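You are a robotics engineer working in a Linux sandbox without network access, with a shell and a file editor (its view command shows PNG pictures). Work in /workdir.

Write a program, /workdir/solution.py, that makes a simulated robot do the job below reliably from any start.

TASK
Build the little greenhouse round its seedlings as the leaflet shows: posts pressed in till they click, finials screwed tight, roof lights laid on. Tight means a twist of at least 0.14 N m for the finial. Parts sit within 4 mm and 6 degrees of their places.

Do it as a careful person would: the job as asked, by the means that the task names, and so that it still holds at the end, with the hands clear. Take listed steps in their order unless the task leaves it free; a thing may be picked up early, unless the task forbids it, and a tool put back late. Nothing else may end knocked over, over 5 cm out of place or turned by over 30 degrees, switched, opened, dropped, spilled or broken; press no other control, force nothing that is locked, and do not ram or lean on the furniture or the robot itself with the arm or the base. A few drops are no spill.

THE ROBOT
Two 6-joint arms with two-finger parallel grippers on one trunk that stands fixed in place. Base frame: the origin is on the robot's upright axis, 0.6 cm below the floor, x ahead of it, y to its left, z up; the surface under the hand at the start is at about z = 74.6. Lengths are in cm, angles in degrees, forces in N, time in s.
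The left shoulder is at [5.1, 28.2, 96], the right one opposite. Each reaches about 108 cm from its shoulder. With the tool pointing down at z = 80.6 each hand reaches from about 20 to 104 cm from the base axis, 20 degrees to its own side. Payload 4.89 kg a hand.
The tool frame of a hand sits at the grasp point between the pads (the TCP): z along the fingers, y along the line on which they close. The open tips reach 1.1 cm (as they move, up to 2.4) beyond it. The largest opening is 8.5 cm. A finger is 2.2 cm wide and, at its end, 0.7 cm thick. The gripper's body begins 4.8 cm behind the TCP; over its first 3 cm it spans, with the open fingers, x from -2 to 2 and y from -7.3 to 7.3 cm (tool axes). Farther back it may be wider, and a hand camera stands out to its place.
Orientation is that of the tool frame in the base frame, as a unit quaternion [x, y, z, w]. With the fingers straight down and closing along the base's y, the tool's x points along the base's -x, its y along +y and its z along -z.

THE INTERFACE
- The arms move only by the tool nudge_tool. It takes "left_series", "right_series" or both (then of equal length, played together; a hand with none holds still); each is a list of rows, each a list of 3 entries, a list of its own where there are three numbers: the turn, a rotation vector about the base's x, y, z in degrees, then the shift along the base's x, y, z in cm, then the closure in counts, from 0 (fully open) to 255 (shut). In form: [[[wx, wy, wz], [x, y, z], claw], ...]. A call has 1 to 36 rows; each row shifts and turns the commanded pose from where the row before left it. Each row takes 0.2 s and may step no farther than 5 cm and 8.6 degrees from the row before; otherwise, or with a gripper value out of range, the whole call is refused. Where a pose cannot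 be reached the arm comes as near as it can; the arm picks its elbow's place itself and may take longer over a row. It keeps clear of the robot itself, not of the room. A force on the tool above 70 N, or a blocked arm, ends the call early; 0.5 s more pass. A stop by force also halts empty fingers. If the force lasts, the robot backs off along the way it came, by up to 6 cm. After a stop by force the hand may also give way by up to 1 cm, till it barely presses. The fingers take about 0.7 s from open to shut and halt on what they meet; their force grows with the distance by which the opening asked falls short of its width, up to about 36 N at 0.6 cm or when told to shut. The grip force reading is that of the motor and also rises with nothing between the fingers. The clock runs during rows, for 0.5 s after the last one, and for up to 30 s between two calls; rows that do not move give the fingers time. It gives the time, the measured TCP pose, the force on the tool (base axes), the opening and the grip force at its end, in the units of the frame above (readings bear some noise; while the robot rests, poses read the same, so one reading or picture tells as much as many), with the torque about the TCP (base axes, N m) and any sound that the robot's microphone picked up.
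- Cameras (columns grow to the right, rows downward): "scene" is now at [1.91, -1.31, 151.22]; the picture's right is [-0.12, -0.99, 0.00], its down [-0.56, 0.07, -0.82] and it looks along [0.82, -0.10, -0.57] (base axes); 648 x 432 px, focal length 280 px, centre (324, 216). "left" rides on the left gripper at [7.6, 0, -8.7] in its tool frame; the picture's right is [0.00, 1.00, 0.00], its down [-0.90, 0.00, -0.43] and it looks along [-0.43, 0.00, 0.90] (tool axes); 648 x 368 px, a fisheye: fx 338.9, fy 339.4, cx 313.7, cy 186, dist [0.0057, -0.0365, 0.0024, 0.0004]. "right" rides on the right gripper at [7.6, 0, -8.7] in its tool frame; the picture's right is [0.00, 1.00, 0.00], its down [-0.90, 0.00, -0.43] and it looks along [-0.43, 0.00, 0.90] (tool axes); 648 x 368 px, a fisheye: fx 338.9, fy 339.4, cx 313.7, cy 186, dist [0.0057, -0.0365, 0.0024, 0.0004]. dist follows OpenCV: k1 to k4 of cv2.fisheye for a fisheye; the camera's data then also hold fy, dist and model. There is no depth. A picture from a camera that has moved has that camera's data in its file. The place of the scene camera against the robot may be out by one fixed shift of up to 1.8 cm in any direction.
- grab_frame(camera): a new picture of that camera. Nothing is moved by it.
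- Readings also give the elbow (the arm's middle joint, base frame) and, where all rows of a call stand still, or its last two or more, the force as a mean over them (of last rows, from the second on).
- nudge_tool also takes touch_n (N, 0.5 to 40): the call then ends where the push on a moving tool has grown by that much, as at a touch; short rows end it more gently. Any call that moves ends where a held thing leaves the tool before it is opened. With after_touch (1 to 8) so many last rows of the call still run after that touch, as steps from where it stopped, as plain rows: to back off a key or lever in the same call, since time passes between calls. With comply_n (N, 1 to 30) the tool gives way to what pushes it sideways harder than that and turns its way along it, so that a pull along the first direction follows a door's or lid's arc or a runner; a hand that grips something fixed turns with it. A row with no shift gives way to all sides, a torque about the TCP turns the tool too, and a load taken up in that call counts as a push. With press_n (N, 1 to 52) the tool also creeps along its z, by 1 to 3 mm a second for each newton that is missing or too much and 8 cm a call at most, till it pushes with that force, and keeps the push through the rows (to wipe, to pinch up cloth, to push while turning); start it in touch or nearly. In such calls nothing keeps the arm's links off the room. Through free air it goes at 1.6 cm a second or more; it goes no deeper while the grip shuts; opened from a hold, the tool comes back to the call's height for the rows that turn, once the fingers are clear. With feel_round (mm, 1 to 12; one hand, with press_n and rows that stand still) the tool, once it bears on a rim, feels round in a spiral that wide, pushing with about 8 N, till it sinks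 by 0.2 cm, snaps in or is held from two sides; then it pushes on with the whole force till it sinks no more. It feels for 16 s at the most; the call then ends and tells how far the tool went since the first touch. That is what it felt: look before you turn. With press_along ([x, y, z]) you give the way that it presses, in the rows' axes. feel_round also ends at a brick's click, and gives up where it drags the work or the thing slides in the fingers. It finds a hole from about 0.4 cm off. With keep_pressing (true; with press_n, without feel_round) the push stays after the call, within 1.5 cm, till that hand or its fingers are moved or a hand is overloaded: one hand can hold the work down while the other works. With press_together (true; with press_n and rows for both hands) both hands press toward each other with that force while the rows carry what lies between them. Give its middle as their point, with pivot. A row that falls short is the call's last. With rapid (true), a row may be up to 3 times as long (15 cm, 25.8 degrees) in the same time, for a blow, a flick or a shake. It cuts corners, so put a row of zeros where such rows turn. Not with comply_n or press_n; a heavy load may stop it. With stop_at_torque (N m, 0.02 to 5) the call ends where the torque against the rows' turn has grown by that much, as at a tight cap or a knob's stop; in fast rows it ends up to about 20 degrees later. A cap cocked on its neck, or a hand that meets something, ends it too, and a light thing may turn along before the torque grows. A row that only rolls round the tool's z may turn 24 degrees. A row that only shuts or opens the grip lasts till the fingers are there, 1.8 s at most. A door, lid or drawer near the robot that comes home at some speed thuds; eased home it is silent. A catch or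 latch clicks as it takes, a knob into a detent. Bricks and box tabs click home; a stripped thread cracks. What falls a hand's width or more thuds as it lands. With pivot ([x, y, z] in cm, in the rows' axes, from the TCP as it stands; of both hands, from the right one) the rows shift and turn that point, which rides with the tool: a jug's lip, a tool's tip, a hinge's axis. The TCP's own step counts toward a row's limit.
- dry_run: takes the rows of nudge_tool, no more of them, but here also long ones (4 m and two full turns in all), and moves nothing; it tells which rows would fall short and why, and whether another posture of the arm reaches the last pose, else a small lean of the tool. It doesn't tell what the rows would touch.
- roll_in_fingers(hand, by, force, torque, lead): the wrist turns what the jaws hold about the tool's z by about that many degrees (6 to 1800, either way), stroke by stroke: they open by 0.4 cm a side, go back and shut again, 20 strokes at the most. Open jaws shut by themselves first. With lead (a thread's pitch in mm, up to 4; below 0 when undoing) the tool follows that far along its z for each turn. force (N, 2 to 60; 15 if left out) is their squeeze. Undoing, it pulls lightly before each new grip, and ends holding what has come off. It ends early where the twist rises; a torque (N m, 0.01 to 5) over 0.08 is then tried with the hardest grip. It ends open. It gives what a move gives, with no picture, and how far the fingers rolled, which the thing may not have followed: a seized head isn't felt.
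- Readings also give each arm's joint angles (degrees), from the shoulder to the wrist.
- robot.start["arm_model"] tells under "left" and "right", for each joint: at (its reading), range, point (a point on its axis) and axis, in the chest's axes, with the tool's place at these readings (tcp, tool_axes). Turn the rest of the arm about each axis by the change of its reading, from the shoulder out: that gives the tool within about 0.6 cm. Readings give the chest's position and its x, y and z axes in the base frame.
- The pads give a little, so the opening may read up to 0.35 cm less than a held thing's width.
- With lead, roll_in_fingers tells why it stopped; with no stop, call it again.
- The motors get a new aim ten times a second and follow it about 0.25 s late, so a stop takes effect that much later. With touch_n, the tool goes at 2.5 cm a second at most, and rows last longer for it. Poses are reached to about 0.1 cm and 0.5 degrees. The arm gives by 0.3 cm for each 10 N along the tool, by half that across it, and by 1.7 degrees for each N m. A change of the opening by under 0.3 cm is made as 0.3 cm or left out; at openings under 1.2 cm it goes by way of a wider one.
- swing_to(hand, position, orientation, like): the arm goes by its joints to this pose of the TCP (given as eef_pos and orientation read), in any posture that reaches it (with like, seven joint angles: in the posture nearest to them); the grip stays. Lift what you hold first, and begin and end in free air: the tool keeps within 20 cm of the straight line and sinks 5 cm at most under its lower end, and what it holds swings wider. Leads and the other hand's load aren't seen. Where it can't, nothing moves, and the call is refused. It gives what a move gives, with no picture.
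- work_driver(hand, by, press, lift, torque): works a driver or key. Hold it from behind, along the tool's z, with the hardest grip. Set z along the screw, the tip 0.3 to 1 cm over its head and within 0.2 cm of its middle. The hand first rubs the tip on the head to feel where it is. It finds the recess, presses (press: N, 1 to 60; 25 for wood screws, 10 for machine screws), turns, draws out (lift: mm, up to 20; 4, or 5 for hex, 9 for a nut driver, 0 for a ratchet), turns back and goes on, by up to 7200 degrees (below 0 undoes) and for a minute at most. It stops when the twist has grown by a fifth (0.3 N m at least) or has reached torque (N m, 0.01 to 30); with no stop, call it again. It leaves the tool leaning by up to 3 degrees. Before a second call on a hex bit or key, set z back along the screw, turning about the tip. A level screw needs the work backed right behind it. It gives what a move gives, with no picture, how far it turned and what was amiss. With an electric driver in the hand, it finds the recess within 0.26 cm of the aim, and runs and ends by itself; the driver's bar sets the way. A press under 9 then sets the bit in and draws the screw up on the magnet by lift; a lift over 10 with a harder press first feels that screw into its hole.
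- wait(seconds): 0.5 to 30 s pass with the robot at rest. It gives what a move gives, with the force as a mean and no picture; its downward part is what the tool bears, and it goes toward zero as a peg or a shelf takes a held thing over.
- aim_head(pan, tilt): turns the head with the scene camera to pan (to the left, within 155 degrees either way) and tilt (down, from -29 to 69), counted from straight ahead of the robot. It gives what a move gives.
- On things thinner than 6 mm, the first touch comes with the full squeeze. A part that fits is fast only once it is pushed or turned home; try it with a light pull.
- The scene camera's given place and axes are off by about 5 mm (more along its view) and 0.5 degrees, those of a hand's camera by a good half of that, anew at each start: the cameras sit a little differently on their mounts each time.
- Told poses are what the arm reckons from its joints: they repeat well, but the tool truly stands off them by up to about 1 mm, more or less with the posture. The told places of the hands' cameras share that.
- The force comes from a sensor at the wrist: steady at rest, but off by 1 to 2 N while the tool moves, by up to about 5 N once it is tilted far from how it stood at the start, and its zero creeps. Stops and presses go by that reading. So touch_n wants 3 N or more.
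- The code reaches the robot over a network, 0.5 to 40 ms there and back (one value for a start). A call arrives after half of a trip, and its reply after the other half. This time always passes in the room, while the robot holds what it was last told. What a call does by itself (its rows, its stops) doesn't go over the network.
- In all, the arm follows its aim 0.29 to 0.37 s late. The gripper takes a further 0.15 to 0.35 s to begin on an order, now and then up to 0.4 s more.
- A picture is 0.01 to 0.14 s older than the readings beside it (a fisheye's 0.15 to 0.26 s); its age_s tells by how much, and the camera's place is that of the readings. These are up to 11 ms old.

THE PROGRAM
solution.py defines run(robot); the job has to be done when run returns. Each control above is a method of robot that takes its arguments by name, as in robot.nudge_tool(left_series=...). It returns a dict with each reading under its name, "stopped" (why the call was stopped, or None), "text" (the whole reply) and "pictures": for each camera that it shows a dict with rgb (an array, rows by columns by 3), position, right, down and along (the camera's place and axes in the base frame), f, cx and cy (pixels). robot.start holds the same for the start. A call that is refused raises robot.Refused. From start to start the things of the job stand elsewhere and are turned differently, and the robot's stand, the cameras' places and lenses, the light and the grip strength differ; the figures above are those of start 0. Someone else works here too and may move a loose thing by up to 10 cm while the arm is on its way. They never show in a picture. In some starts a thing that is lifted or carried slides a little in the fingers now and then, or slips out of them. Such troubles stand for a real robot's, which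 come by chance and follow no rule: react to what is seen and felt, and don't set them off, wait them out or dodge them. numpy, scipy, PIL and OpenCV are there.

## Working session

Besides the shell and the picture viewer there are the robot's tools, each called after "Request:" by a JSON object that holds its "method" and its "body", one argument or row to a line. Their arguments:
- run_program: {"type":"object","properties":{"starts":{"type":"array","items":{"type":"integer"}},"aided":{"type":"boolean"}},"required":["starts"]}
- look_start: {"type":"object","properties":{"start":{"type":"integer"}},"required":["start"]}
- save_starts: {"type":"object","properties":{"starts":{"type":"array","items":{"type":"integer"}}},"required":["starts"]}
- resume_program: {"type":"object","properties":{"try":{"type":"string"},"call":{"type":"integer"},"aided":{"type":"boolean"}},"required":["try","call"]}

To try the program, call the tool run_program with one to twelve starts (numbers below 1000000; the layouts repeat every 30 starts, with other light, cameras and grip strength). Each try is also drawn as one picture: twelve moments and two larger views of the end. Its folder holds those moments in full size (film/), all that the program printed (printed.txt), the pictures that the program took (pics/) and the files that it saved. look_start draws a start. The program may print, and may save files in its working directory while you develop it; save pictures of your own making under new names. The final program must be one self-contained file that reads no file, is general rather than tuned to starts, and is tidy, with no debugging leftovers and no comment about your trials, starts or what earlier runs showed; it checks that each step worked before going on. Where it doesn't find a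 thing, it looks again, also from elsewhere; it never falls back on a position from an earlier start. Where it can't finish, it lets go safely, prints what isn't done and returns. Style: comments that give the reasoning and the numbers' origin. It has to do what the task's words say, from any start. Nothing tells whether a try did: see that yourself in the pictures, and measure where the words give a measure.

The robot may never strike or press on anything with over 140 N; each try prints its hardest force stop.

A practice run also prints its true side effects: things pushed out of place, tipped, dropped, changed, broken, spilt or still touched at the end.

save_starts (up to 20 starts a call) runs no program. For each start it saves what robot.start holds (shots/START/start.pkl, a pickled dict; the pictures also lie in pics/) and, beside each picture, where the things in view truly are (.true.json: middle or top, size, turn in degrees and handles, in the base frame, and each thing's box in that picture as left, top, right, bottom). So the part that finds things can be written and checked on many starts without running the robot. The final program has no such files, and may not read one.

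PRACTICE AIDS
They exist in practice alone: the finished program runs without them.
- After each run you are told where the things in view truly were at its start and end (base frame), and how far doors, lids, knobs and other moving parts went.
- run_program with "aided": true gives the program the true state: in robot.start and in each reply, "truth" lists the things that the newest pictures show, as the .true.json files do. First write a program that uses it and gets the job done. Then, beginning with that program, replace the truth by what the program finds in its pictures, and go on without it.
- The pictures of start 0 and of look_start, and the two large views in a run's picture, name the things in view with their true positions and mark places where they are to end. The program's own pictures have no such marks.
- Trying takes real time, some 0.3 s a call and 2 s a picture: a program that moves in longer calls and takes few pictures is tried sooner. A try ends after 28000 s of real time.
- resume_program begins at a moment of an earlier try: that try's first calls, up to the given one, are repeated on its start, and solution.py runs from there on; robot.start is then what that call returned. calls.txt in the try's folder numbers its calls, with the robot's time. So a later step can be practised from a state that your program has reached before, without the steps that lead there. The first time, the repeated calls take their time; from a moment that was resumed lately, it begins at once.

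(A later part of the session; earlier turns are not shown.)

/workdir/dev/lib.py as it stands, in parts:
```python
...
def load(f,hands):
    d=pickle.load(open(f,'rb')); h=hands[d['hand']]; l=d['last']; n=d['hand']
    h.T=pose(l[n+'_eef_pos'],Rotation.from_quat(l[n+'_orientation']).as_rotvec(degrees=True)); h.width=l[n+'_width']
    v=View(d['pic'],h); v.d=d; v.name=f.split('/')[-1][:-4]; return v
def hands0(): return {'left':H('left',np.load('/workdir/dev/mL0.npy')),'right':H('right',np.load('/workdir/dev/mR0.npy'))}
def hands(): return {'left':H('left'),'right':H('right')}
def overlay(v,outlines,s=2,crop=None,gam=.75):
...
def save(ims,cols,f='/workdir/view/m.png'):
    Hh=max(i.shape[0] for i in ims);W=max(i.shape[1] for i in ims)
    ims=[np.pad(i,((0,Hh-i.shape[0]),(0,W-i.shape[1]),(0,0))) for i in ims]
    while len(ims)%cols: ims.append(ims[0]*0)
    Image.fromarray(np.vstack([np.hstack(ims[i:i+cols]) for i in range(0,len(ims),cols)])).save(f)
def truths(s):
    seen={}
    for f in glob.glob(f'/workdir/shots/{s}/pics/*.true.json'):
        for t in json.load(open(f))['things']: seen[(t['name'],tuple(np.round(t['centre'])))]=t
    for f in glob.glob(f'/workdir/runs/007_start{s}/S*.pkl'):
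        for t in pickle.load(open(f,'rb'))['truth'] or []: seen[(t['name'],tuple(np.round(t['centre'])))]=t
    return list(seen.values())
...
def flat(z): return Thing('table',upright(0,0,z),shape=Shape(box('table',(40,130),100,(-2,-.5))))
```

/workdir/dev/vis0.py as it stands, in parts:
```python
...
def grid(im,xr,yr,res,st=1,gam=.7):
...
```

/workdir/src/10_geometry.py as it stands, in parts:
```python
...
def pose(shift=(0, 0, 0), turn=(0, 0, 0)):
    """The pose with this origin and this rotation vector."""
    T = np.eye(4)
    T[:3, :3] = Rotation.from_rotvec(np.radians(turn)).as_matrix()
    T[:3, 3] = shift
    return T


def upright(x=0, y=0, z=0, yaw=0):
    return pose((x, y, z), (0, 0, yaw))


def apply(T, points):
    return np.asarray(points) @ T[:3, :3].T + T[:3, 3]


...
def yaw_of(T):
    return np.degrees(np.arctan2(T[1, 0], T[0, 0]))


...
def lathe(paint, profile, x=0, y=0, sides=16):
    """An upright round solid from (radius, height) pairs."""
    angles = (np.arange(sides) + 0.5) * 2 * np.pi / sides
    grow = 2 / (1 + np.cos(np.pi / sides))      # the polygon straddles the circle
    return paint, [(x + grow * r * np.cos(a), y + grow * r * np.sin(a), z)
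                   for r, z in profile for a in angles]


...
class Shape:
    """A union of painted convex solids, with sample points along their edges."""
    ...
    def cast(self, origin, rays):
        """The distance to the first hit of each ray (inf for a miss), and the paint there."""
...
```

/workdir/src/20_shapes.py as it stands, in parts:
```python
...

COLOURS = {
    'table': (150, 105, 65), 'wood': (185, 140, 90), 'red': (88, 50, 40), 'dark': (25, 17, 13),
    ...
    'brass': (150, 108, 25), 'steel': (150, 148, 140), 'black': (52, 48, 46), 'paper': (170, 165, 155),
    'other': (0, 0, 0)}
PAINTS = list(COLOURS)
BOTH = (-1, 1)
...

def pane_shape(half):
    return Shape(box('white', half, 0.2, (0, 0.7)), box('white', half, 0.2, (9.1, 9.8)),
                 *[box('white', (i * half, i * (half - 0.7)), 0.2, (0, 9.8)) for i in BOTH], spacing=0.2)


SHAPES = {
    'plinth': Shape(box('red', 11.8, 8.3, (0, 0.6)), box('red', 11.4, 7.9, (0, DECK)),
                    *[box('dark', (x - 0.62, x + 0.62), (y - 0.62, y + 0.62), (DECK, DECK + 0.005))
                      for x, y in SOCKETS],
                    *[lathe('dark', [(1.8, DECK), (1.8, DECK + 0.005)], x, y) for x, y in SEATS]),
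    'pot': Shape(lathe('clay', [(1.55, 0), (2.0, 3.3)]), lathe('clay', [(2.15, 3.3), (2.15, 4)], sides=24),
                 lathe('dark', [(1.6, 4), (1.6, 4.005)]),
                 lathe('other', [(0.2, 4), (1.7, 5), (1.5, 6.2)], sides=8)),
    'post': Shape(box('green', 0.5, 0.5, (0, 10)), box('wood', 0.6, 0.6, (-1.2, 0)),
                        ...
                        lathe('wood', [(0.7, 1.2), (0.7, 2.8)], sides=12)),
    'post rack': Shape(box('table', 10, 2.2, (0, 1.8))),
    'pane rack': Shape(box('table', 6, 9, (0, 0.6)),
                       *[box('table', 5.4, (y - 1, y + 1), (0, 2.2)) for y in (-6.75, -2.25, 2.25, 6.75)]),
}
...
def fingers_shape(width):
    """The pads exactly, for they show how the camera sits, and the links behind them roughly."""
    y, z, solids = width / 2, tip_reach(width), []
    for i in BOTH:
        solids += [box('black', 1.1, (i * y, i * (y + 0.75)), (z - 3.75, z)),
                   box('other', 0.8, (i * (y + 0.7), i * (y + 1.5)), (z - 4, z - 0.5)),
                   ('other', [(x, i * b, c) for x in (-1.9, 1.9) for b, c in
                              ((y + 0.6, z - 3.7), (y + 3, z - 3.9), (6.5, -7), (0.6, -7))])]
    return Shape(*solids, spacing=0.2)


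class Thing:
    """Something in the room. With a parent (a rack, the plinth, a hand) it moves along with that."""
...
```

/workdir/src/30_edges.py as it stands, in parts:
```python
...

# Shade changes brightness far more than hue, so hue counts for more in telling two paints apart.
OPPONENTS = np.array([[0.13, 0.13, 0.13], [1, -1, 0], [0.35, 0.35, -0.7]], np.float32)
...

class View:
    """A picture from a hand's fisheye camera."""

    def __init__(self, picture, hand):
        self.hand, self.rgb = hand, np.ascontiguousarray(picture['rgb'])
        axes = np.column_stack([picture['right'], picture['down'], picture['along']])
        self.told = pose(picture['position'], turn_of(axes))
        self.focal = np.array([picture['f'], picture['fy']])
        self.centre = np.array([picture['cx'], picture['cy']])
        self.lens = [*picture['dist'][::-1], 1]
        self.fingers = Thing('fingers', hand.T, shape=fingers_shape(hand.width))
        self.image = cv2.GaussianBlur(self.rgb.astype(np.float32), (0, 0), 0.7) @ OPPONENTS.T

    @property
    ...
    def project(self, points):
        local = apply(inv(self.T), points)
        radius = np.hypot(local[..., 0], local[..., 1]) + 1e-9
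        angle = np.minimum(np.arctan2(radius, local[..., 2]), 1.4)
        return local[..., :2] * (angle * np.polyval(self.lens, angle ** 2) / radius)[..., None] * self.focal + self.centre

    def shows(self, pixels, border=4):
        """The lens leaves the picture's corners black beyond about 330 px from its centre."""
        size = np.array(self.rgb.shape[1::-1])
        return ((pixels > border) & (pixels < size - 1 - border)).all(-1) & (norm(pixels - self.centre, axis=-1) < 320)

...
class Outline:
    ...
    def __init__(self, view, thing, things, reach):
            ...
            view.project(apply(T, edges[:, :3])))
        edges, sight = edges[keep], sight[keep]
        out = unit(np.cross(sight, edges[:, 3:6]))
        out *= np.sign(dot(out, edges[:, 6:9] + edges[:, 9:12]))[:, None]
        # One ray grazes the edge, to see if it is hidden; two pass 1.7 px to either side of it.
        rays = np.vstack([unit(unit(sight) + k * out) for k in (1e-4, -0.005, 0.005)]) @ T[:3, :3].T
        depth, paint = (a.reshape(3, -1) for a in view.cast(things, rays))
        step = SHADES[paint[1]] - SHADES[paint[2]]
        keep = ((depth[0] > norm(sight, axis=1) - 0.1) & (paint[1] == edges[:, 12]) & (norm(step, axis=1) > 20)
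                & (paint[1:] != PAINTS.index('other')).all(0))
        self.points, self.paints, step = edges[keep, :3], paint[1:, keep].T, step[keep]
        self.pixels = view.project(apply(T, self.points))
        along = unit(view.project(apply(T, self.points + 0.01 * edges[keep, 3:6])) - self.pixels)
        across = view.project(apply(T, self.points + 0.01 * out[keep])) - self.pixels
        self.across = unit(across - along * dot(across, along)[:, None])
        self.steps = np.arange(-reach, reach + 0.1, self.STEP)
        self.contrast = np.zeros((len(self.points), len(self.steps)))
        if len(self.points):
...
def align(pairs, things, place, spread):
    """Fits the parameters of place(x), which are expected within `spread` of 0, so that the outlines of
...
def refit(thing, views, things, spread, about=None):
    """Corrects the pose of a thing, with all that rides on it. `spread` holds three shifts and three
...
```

View /workdir/view/m.png

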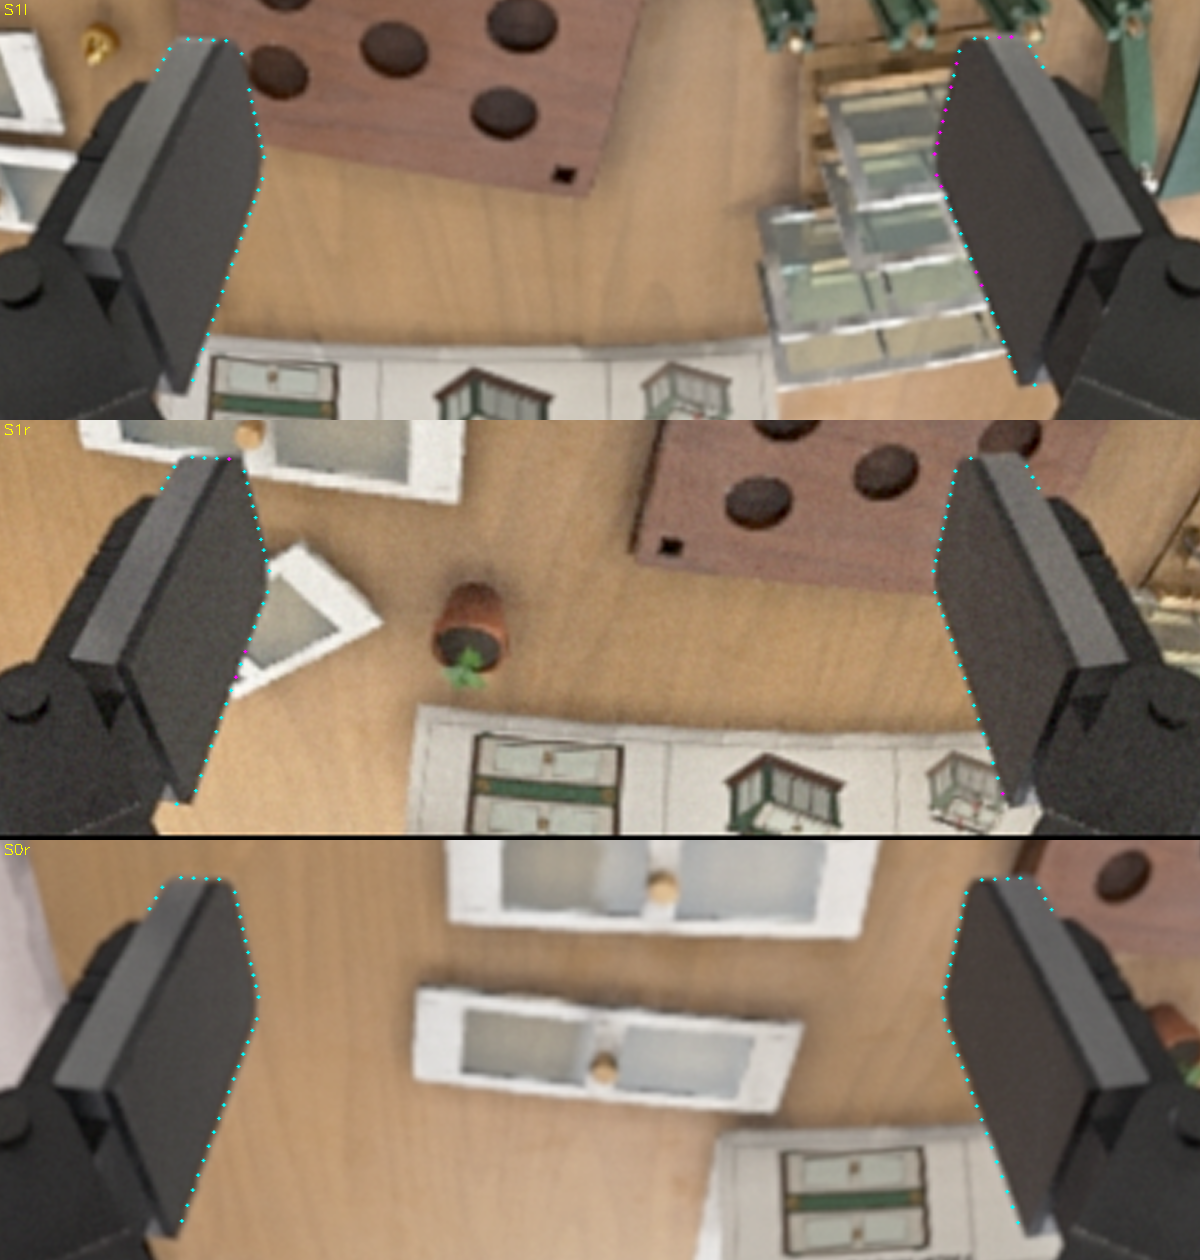

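```bash
cd /workdir && python - <<'E'
import re
s=open('src/20_shapes.py').read()
s=s.replace("box('black', 1.1, (i * y, i * (y + 0.75)), (z - 3.75, z)),","box('black', 0.97, (i * (y - 0.02), i * (y + 0.79)), (z - 3.6, z - 0.07)),")
s=s.replace("box('other', 0.8, (i * (y + 0.7), i * (y + 1.5)), (z - 4, z - 0.5)),","box('other', 0.7, (i * (y + 0.7), i * (y + 1.5)), (z - 4, z - 0.6)),")
open('src/20_shapes.py','w').write(s)
E
cat > dev/s0.py <<'E'
from lib import *
Hs=hands0(); V={}
for f in sorted(glob.glob('runs/004_start0/*.pkl')): v=load(f,Hs); V[v.name]=v
Z=74.55; table=flat(Z)
NAME={'greenhouse plinth':'plinth','potted seedling':'pot','corner post':'post','ridge beam':'beam'}
things=[table]
for t in truths(0):
    k=NAME.get(t['name'],t['name'])
    if k not in SHAPES: print(t); continue
    things.append(Thing(k,upright(*t['centre'][:2],Z+{'post':1.8,'long pane':.6,'short pane':.6}.get(k,0),t['yaw']+(90 if k=='gable' else 0))))
def get(k): return [t for t in things if t.kind==k]
pl=get('plinth')[0]; T0=pl.T; M={h:Hs[h].mount for h in Hs}
def place(x):
    pl.T=T0@upright(*x[:4]); Hs['left'].mount=M['left']@pose(x[4:7],x[7:10]); Hs['right'].mount=M['right']@pose(x[10:13],x[13:16])
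f=align([(v,t) for v in V.values() if v.name[:2] in('Rp','Lq','Lg') for t in (pl,v.fingers)],things,place,[.1,.1,.1,.5]+[.2,.2,.2,.3,.3,.3]*2)
print(f.change,f.share)
def sel(*p): return [v for n,v in V.items() if n.startswith(p)]
E
cat > dev/t3.py <<'E'
from s0 import *
for t in things: print(t.kind,t.T[:3,3],yaw_of(t.T))
p=get('post')[0]
d=min([apply(p.T,a)-p.T[:3,3] for a in np.vstack([np.eye(3),-np.eye(3)])],key=lambda d:d[1])
for i in (1,2,3):
    T=p.T.copy(); T[:3,3]+=d*5*i; things.append(Thing('post',T))
O=[]
for p in get('post'):
    f=refit(p,sel('Lq'),things,[.2,.2,.1,.5,.5,2]); print('post',p.T[:3,3],f.change,f.doubt,f.share,f.count); O+=f.outlines
for p in get('short pane')+get('long pane'):
    f=refit(p,sel('Lw0','Lw1','Lw2','Lq0'),things,[.2,.2,.1,.5,.5,2]); print('pane',p.T[:3,3],f.change,f.doubt,f.share,f.count); O+=f.outlines
save([overlay(V[n],[o for o in O if k in o.thing.kind],crop=(660,400)) for n,k in(('Lq0','post'),('Lq1','post'),('Lq3','post'),('Lq4','post'),('Lw0','pane'),('Lw1','pane'))],2)
E
python dev/t3.py
```

```text
[ 0.016  0.07   0.119  0.197  0.031  0.101 -0.199  0.344 -0.181  0.159  0.018 -0.003 -0.016 -0.02  -0.044  0.015] 0.6117930732135028
table [ 0.    0.   74.55] 0.0
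plinth [82.188 -7.671 74.669] -175.80325508172396
pot [ 64.5  -14.6   74.55] -169.0
pot [ 71.3  -30.1   74.55] 173.0
pot [ 69.9  -44.1   74.55] 88.0
pot [ 62.9  -32.9   74.55] -105.00000000000001
pot [ 62.9  -41.1   74.55] -147.0
long pane [97.9  24.9  75.15] -89.99999999999999
short pane [88.9  25.   75.15] -89.99999999999999
long pane [93.4  24.9  75.15] -89.99999999999999
short pane [84.4  25.   75.15] -89.99999999999999
gable [92.   44.   74.55] -31.999999999999993
roof light [ 80.8  -30.9   74.55] 86.0
gable [64.6  28.   74.55] -120.00000000000001
roof light [ 98.3  -32.9   74.55] 177.0
beam [66.1   5.2  74.55] -97.0
post [73.7  30.5  76.35] -85.0
post [73.668 30.631 76.225] [-0.133 -0.02  -0.125  0.142  0.111 -0.228] [0.031 0.023 0.024 0.149 0.205 0.593] 0.75 324
post [74.111 25.528 76.217] [-0.011 -0.024 -0.133  0.156 -0.177 -0.128] [0.022 0.024 0.025 0.149 0.139 0.502] 0.6288461538461538 520
post [74.51  20.481 76.229] [ 0.051 -0.067 -0.121 -0.124 -0.195  0.446] [0.021 0.022 0.022 0.141 0.136 0.515] 0.680161943319838 494
post [74.951 15.463 76.232] [ 0.089 -0.064 -0.118 -0.128 -0.057  1.201] [0.024 0.019 0.022 0.124 0.162 0.521] 0.77 400
pane [89.044 24.899 75.194] [ 0.101  0.144  0.044  0.957 -0.269 -0.27 ] [0.024 0.015 0.022 0.096 0.18  0.086] 0.4746059544658494 571
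pane [84.323 24.937 75.225] [ 0.063 -0.077  0.075 -0.117  0.01  -0.033] [0.031 0.011 0.02  0.073 0.232 0.053] 0.7453703703703703 432
pane [97.956 24.981 75.138] [-0.081  0.056 -0.012  0.033 -0.412 -0.425] [0.032 0.058 0.042 0.375 0.216 0.217] 0.23227383863080683 409
pane [93.351 24.905 75.19 ] [-0.005 -0.049  0.04  -0.216  0.107  0.13 ] [0.017 0.026 0.02  0.173 0.146 0.103] 0.410958904109589 584
```

View /workdir/view/m.png

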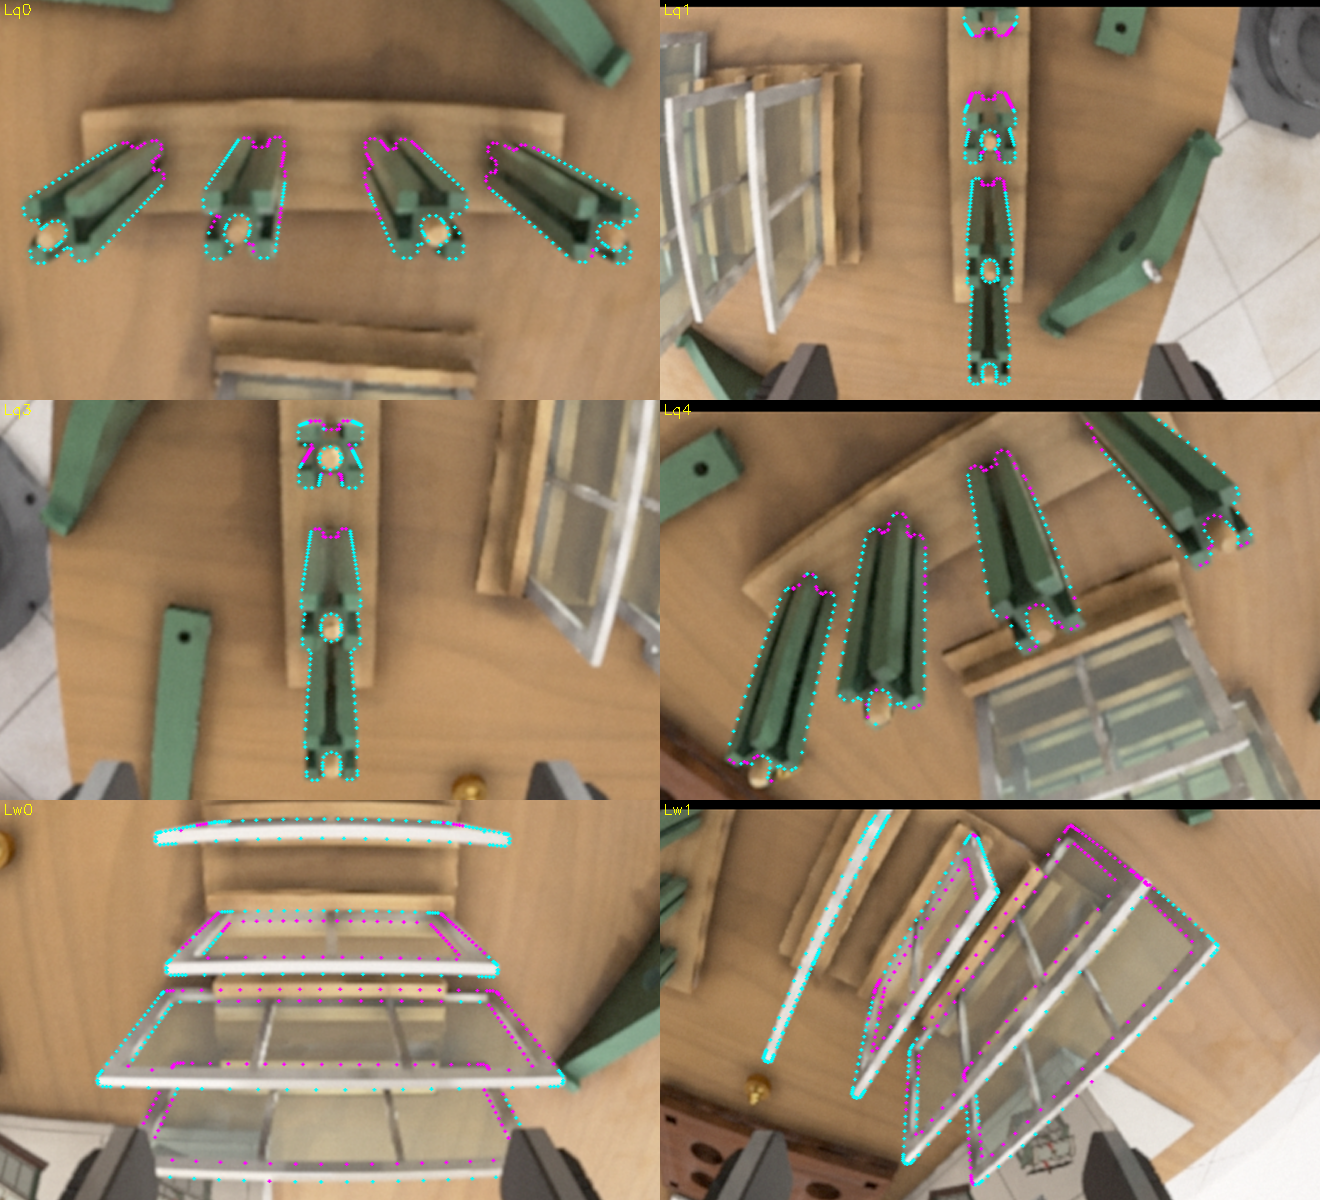

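```bash
cd /workdir && python - <<'E'
s=open('src/20_shapes.py').read()
a=s.index("def pane_shape"); b=s.index("SHAPES = {")
s=s[:a]+'''def pane_shape(half):
    return Shape(box('glass', half, 0.2, (0, 9.8)), box('white', half + 0.005, 0.205, (9.79, 9.805)), spacing=0.15)


'''+s[b:]
s=s.replace("    'other': (0, 0, 0)}","    'glass': (125, 120, 108), 'other': (0, 0, 0)}")
open('src/20_shapes.py','w').write(s)
E
cat >> dev/lib.py <<'E'
def wire(v,ths,crop=(660,400),gam=.75):
    im=(255*(v.rgb/255.)**gam).astype(np.uint8); L=[]
    for t in ths:
        e=t.shape.edges; s=e[:,:3]-apply(inv(t.T),v.T[:3,3]); e=e[(dot(s,e[:,6:9])<0)|(dot(s,e[:,9:12])<0)]
        L.append(v.project(apply(t.T,e[:,:3])))
    P=np.vstack(L); P=P[v.shows(P)]; c=(P.min(0)+P.max(0))/2; W,Hh=crop
    s=min(10,W/(np.ptp(P[:,0])+24),Hh/(np.ptp(P[:,1])+24)); off=np.array([W/2,Hh/2])-c*s
    im=cv2.warpAffine(im,np.array([[s,0,off[0]],[0,s,off[1]]]),(W,Hh),flags=cv2.INTER_CUBIC)
    for p in P*s+off: cv2.circle(im,(int(p[0]*16),int(p[1]*16)),16,(0,255,255),-1,cv2.LINE_AA,4)
    cv2.putText(im,getattr(v,'name',''),(3,14),0,.5,(255,255,0),1)
    return im
def ortho(v,T,xr,yr,res):
    X,Y=np.meshgrid(np.arange(xr[0],xr[1],res),np.arange(yr[1],yr[0],-res))
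    uv=v.project(apply(T,np.stack([X,Y,0*X],-1))).astype(np.float32)
    from vis0 import grid
    return grid(cv2.remap(v.rgb,uv,None,cv2.INTER_CUBIC),xr,yr,res)
E
cat > dev/t3.py <<'E'
from s0 import *
pr=upright(74.31,23.03,Z,95); wr=upright(91.15,24.95,Z,-90)
save([ortho(V['Lq0'],pr@upright(z=1.7),(-12,12),(-4,4),.037),ortho(V['Lq3'],pr@upright(z=1.7),(-12,12),(-4,4),.037),
ortho(V['Lw0'],wr@upright(z=.6),(-8,8),(-11,4),.03),ortho(V['Lw2'],wr@upright(z=.6),(-8,8),(-11,4),.03),
ortho(V['Lw0'],wr@upright(z=2.2),(-8,8),(-11,4),.03),ortho(V['Lw2'],wr@upright(z=2.2),(-8,8),(-11,4),.03)],2)
E
python dev/t3.py
```

```text
[ 0.016  0.07   0.118  0.197  0.053  0.037 -0.177  0.006 -0.292  0.142  0.017 -0.004 -0.016 -0.02  -0.044  0.014] 0.6127975540511028
```

View /workdir/view/m.png

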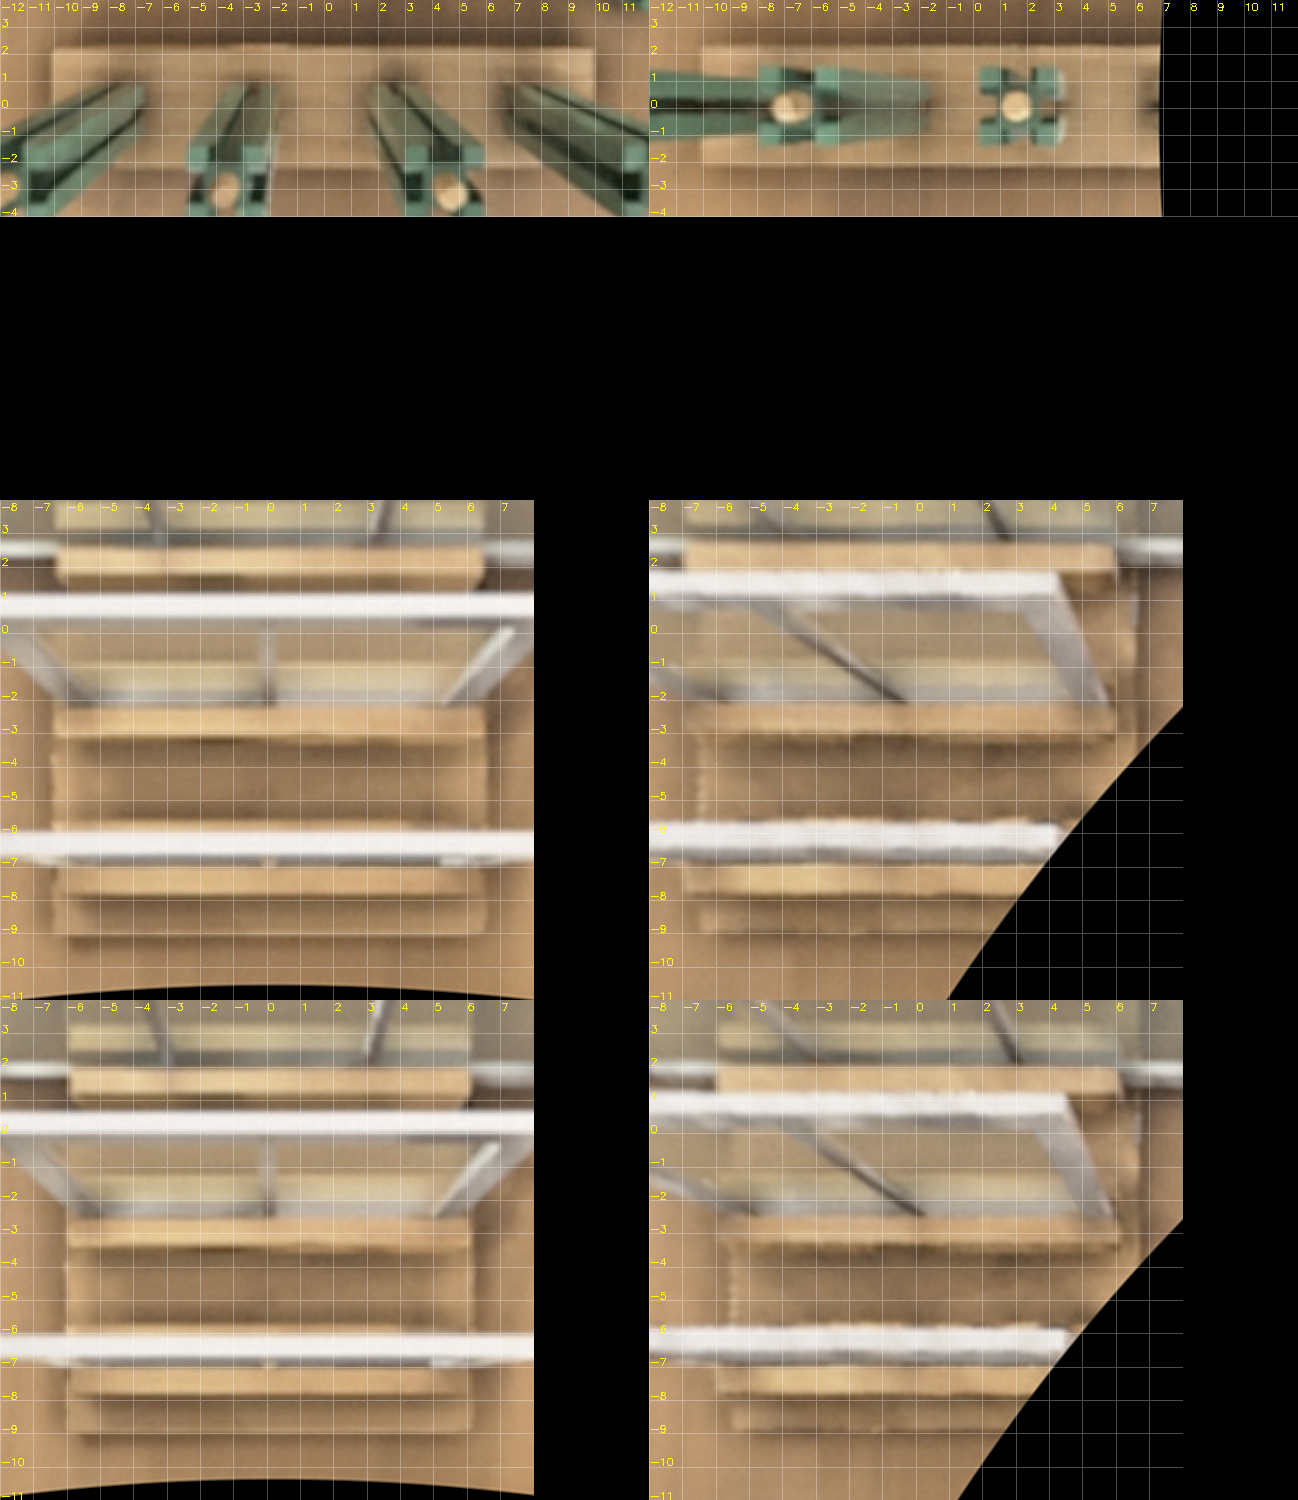

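```bash
cd /workdir && python - <<'E'
s=open('src/20_shapes.py').read()
s=s.replace("box('table', 10, 2.2, (0, 1.8))","box('table', 10, 2.2, (0, 1.7))").replace("box('table', 6, 9, (0, 0.6))","box('table', 6.5, 9, (0, 0.6))").replace("box('table', 5.4, (y - 1, y + 1), (0, 2.2))","box('table', 6, (y - 1.1, y + 1.1), (0, 2.4))")
open('src/20_shapes.py','w').write(s)
E
cat > dev/t3.py <<'E'
from s0 import *
import vis0
# finial places from the optical axis of Rf0
v=V['Rf0']; o=v.T[:3,3]; d=v.T[:3,2]; c=o+d*(Z+1-o[2])/d[2]; print(c)
things.append(Thing('finial',upright(c[0],c[1],Z)))
ims=[]
for k,i,names in (('gable',1,('Lg0','Lg1','Lq1')),('beam',0,('Rb0','Rb1','Lq3')),('finial',0,('Rf0','Rf1','Rp0')),('pot',0,('Rpot0','Rpot1','Rf0')),('roof light',0,('Rr0','Rr1','Rr2'))):
    t=get(k)[i]; f=refit(t,sel(*names),things,[.3,.3,.1,.01,.01,2]); print(k,t.T[:3,3],f.change,f.doubt,f.share,f.count)
    ims+=[overlay(V[n],f.outlines,crop=(440,280)) for n in names]
save(ims,3)
E
python dev/t3.py
```

```text
[ 0.016  0.07   0.118  0.197  0.053  0.037 -0.177  0.006 -0.292  0.142  0.017 -0.004 -0.016 -0.02  -0.044  0.014] 0.6127975540511028
[ 69.426 -23.442  75.55 ]
gable [64.561 27.993 74.622] [ 0.025 -0.03   0.072  0.    -0.001 -0.366] [0.009 0.01  0.013 0.01  0.01  0.108] 0.7204610951008645 347
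beam [66.102  5.182 74.666] [ 0.018  0.004  0.116 -0.    -0.    -0.473] [0.012 0.009 0.016 0.01  0.01  0.066] 0.7336683417085427 199
finial [ 68.683 -23.811  74.749] [-0.743 -0.37   0.199  0.     0.     0.093] [0.017 0.016 0.044 0.01  0.01  1.984] 0.39436619718309857 71
pot [ 64.511 -14.618  74.445] [-0.008  0.02  -0.105 -0.     0.     0.778] [0.01  0.007 0.014 0.01  0.01  1.522] 0.6185567010309279 194
roof light [ 80.743 -30.853  74.683] [ 0.043  0.06   0.133 -0.     0.    -0.397] [0.01  0.006 0.014 0.01  0.01  0.068] 0.8695652173913043 138
```

View /workdir/view/m.png

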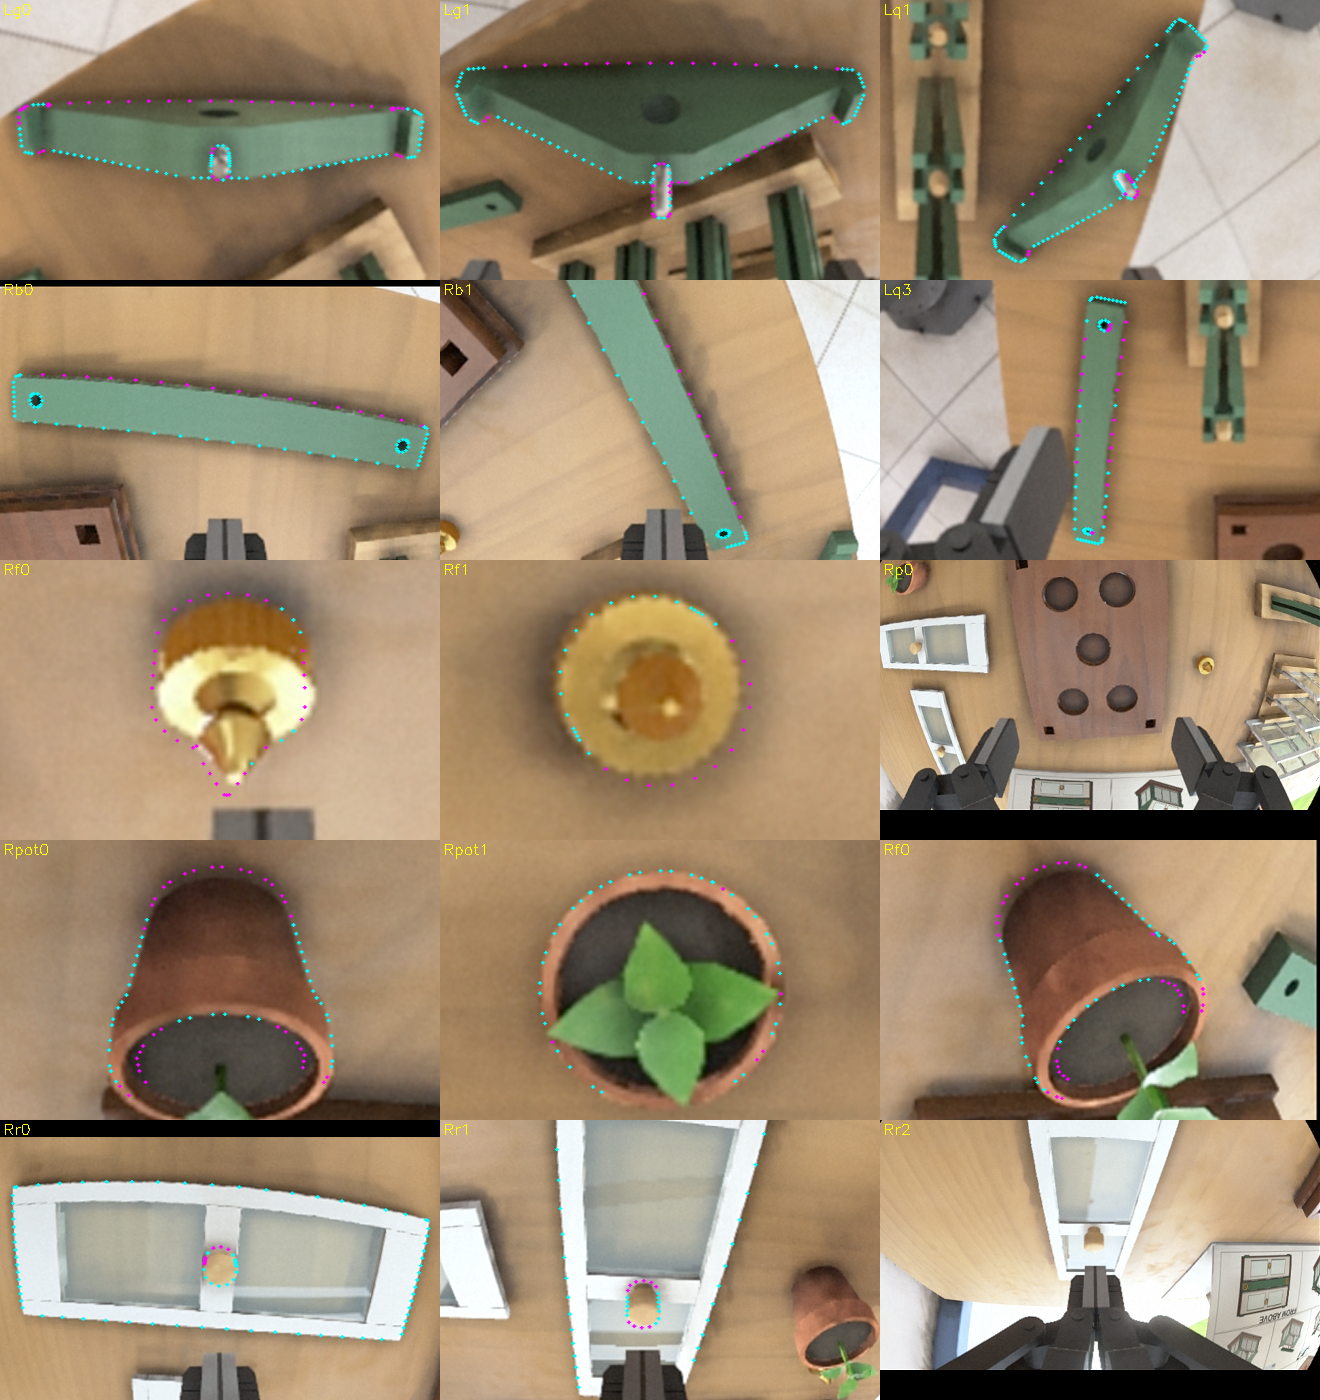

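```bash
cd /workdir && python - <<'E'
s=open('src/20_shapes.py').read()
s=s.replace("lathe('dark', [(1.6, 4), (1.6, 4.005)])","lathe('soil', [(1.83, 4), (1.83, 4.005)], sides=24)").replace("[(1.55, 0), (2.0, 3.3)]), lathe('clay', [(2.15, 3.3), (2.15, 4)]","[(1.5, 0), (2.0, 3.1)]), lathe('clay', [(2.12, 3.1), (2.12, 4)]").replace("'glass': (125","'soil': (50, 44, 42), 'glass': (125")
open('src/20_shapes.py','w').write(s)
E
cat >> dev/lib.py <<'E'
NAME={'greenhouse plinth':'plinth','potted seedling':'pot','corner post':'post','ridge beam':'beam'}
def true_things(s):
    tr=truths(s); Z=[t for t in tr if 'plinth' in t['name']][0]['centre'][2]-1.2; things=[]
    for t in tr:
        k=NAME.get(t['name'],t['name'])
        if k in SHAPES: things.append(Thing(k,upright(*t['centre'][:2],Z+{'post':1.7,'long pane':.6,'short pane':.6}.get(k,0),t['yaw']+(90 if k=='gable' else 0))))
    return Z,things
def rays_of(v,uv):
    m=(np.asarray(uv,float)-v.centre)/v.focal; d=np.hypot(m[...,0],m[...,1])+1e-9; th=d.copy()
    for _ in range(8): th=d/np.polyval(v.lens,th*th)
    return np.concatenate([m*(np.sin(th)/d)[...,None],np.cos(th)[...,None]],-1)@v.T[:3,:3].T
E
cat > dev/t4.py <<'E'
from lib import *
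import matplotlib; 
E
python -c "import matplotlib" 2>&1; cat > dev/t4.py <<'E'
from lib import *
def feat(rgb):
    L=np.log(rgb+12.); return np.stack([L.mean(-1),L[...,0]-L[...,1],L[...,1]-L[...,2]],-1)
R={}
for s in (1,2,4,7,8,10,11,13,16,17):
    Hs=hands(); V=[load(f,Hs) for f in sorted(glob.glob(f'runs/007_start{s}/S*.pkl'))]
    Z,things=true_things(s); pl=[t for t in things if t.kind=='plinth'][0]; T0=pl.T
    c=T0[:3,3]
    things.append(Thing('table',upright(82,c[1],Z),shape=Shape(box('table',17,45,(-2,-.3)))))
    def place(x):
        pl.T=T0@upright(*x[:4]); Hs['left'].mount=pose(x[4:7],x[7:10]); Hs['right'].mount=pose(x[10:13],x[13:16])
    f=align([(v,t) for v in V for t in (pl,v.fingers)],things,place,[.1,.1,.1,.5]+[.2,.2,.2,.3,.3,.3]*2)
    for v in V:
        U,W=np.meshgrid(np.arange(30,600,2),np.arange(2,366,2)); d,p=v.cast(things,rays_of(v,np.stack([U,W],-1).reshape(-1,2))); p=p.reshape(U.shape)
        F=feat(cv2.GaussianBlur(v.rgb.astype(np.float32),(0,0),.7)[W,U])
        for k,n in enumerate(PAINTS):
            m=ndimage.binary_erosion(p==k)
            if m.sum()>8:
                x=F[m]
                if n=='white': x=x[x[:,0]>np.median(x[:,0])]
                R.setdefault(n,[]).append((s,v.name,np.median(x,0),x))
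for n,r in R.items():
    M=np.array([a[2] for a in r]); X=np.vstack([a[3] for a in r])
    print(n.ljust(6),'view medians',np.percentile(M,[2,50,98],axis=0).T.round(2).tolist(),'pixels',np.percentile(X,[10,90],axis=0).T.round(2).tolist())
print([(a[0],a[1][-1],a[2].round(2).tolist()) for a in R['table'] if a[1][1]=='1'])
E
python dev/t4.py | sed 's/\(\.[0-9][0-9]\)[0-9]*/\1/g'
```

```text
Traceback (most recent call last):
  File "<string>", line 1, in <module>
    import matplotlib
ModuleNotFoundError: No module named 'matplotlib'
table  view medians [[4.52, 4.73, 4.87], [0.24, 0.27, 0.31], [0.3, 0.35, 0.39]] pixels [[4.33, 4.91], [0.23, 0.31], [0.28, 0.41]]
red    view medians [[4.06, 4.46, 4.62], [0.3, 0.37, 0.42], [0.12, 0.21, 0.31]] pixels [[3.98, 4.61], [0.31, 0.43], [0.15, 0.32]]
dark   view medians [[3.27, 3.61, 3.86], [0.24, 0.35, 0.45], [0.09, 0.19, 0.35]] pixels [[3.26, 3.93], [0.23, 0.45], [0.09, 0.3]]
green  view medians [[3.84, 4.5, 4.79], [-0.3, -0.26, -0.09], [0.18, 0.23, 0.3]] pixels [[3.84, 4.74], [-0.31, -0.12], [0.19, 0.29]]
white  view medians [[5.16, 5.39, 5.5], [-0.0, 0.03, 0.06], [-0.01, 0.03, 0.06]] pixels [[5.18, 5.5], [0.0, 0.05], [0.01, 0.06]]
black  view medians [[3.92, 4.15, 4.4], [0.01, 0.05, 0.1], [0.0, 0.04, 0.07]] pixels [[3.83, 4.5], [0.01, 0.11], [0.01, 0.08]]
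glass  view medians [[4.56, 4.82, 4.99], [-0.02, 0.09, 0.16], [0.1, 0.2, 0.26]] pixels [[4.5, 5.04], [-0.03, 0.15], [0.08, 0.28]]
other  view medians [[4.71, 4.93, 5.18], [0.02, 0.07, 0.15], [0.01, 0.08, 0.13]] pixels [[3.92, 5.38], [-0.01, 0.29], [0.0, 0.38]]
clay   view medians [[3.97, 4.15, 4.62], [0.47, 0.51, 0.55], [0.26, 0.32, 0.35]] pixels [[3.77, 4.47], [0.46, 0.56], [0.26, 0.37]]
soil   view medians [[3.72, 3.87, 4.11], [0.13, 0.18, 0.25], [0.11, 0.15, 0.19]] pixels [[3.73, 4.02], [0.13, 0.26], [0.11, 0.2]]
wood   view medians [[4.68, 5.0, 5.16], [0.17, 0.22, 0.28], [0.26, 0.34, 0.41]] pixels [[4.54, 5.2], [0.16, 0.28], [0.25, 0.4]]
[(1, 'l', [4.69, 0.25, 0.33]), (1, 'r', [4.65, 0.28, 0.31]), (2, 'l', [4.80, 0.23, 0.28]), (2, 'r', [4.73, 0.28, 0.34]), (4, 'l', [4.59, 0.23, 0.33]), (4, 'r', [4.71, 0.28, 0.36]), (7, 'l', [4.76, 0.23, 0.34]), (7, 'r', [4.71, 0.27, 0.36]), (8, 'l', [4.73, 0.27, 0.34]), (8, 'r', [4.78, 0.31, 0.37]), (10, 'l', [4.69, 0.27, 0.34]), (10, 'r', [4.67, 0.27, 0.34]), (11, 'l', [4.51, 0.25, 0.34]), (11, 'r', [4.76, 0.28, 0.34]), (13, 'l', [4.65, 0.27, 0.34]), (13, 'r', [4.76, 0.27, 0.34]), (16, 'l', [4.67, 0.28, 0.34]), (16, 'r', [4.76, 0.25, 0.30]), (17, 'l', [4.71, 0.28, 0.34]), (17, 'r', [4.78, 0.30, 0.34])]
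```

```bash
cd /workdir && python - <<'E'
s=open('src/20_shapes.py').read()
a=s.index("COLOURS = {"); b=s.index("PAINTS = ")
s=s[:a]+'''# A colour is (log brightness, log red/green, log green/blue): shade changes only the first.
COLOURS = {
    'table': (4.73, 0.27, 0.35), 'wood': (5.0, 0.24, 0.34), 'red': (4.46, 0.37, 0.2), 'dark': (3.5, 0.3, 0.19),
    'green': (4.4, -0.26, 0.23), 'white': (5.39, 0.03, 0.03), 'glass': (4.8, 0.06, 0.12), 'clay': (4.4, 0.51, 0.32),
    'soil': (3.87, 0.18, 0.15), 'brass': (4.8, 0.25, 0.9), 'steel': (5.0, 0.05, 0.08), 'black': (4.0, 0.05, 0.04),
    'leaf': (4.6, -0.35, 0.7), 'paper': (5.0, 0.06, 0.1), 'other': (0, 0, 0)}
'''+s[b:]
s=s.replace("lathe('other', [(0.2, 4), (1.7, 5), (1.5, 6.2)], sides=8)","lathe('leaf', [(0.3, 4.6), (1.6, 5.3), (1.2, 6.1)], sides=8)")
open('src/20_shapes.py','w').write(s)
s=open('src/30_edges.py').read()
a=s.index("# Shade changes"); b=s.index("class View")
s=s[:a]+'''TRUST = np.array([0.25, 1, 1], np.float32)      # hue counts for more than brightness
SHADES = np.array(list(COLOURS.values())) * TRUST
VAGUE = PAINTS.index('leaf')                    # from this paint on, solids are too rough to give outlines


'''+s[b:]
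s=s.replace("""        self.image = cv2.GaussianBlur(self.rgb.astype(np.float32), (0, 0), 0.7) @ OPPONENTS.T
""","""        logs = np.log(cv2.GaussianBlur(self.rgb.astype(np.float32), (0, 0), 0.7) + 12)
        self.image = logs @ np.array([[1 / 3, 1, 0], [1 / 3, -1, 1], [1 / 3, 0, -1]], np.float32) * TRUST
        # The table top serves as the grey card for exposure and colour cast.
        for _ in range(2):
            cast = (self.image[::4, ::4] - SHADES[0]).reshape(-1, 3)
            cast = cast[(abs(cast) < (0.25, 0.09, 0.09)).all(1)]
            if len(cast) > 500:
                self.image -= np.median(cast, axis=0)
""")
s=s.replace("(norm(step, axis=1) > 20)","(norm(step, axis=1) > 0.12)").replace("(paint[1:] != PAINTS.index('other')).all(0)","(paint[1:] < VAGUE).all(0)")
open('src/30_edges.py','w').write(s)
E
python dev/t3.py; cp view/m.png view/m2.png
cat > dev/t5.py <<'E'
from lib import *
ims=[]
for s in (1,2,4,7,8,10,11,13,16,17):
    Hs=hands(); V=[load(f,Hs) for f in sorted(glob.glob(f'runs/007_start{s}/S*.pkl'))]
    Z,things=true_things(s)
    Y,X=np.meshgrid(np.arange(95,-95,-.27),np.arange(128,50,-.27)); P=np.stack([X,Y,0*X+Z],-1)
    best=np.full(X.shape,1e9); im=np.zeros(X.shape+(3,),np.uint8)
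    for v in V:
        uv=v.project(P); ok=v.shows(uv)&((uv[...,1]<225)|(abs(uv[...,0]-315)<100)); d=np.where(ok,norm(P-v.T[:3,3],axis=-1),1e9)
        c=cv2.remap(v.rgb,uv.astype(np.float32),None,cv2.INTER_LINEAR); m=d<best; im[m]=c[m]; best[m]=d[m]
    for y in range(-80,81,20): cv2.putText(im,str(y),(int((95-y)/.27),285),0,.35,(0,0,255))
    for x in range(60,121,20): cv2.putText(im,str(x),(680,int((128-x)/.27)),0,.35,(0,0,255))
    cv2.putText(im,str(s),(3,16),0,.6,(255,255,0),2); ims.append(im)
save(ims,2)
E
python dev/t5.py
```

```text
[ 0.014  0.074  0.07   0.2    0.075  0.12  -0.121  0.454 -0.384  0.149  0.018  0.013  0.04   0.063 -0.055  0.014] 0.654917319408181
[ 69.415 -23.444  75.55 ]
gable [64.573 27.953 74.507] [ 0.054  0.001 -0.043  0.    -0.    -0.849] [0.009 0.009 0.011 0.01  0.01  0.097] 0.7138728323699421 346
beam [66.149  5.176 74.596] [ 0.017  0.052  0.046  0.     0.    -0.495] [0.016 0.01  0.021 0.01  0.01  0.079] 0.455 200
finial [ 69.178 -23.731  74.434] [-0.238 -0.287 -0.116  0.    -0.    -0.03 ] [0.027 0.018 0.036 0.01  0.01  1.996] 0.3 70
pot [ 64.545 -14.622  74.665] [-0.04   0.03   0.115 -0.     0.001  0.037] [0.008 0.005 0.01  0.01  0.01  1.343] 0.7362637362637363 273
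roof light [ 80.734 -30.853  74.719] [ 0.042  0.069  0.169 -0.     0.001 -0.394] [0.01  0.007 0.014 0.01  0.01  0.07 ] 0.855072463768116 138
```

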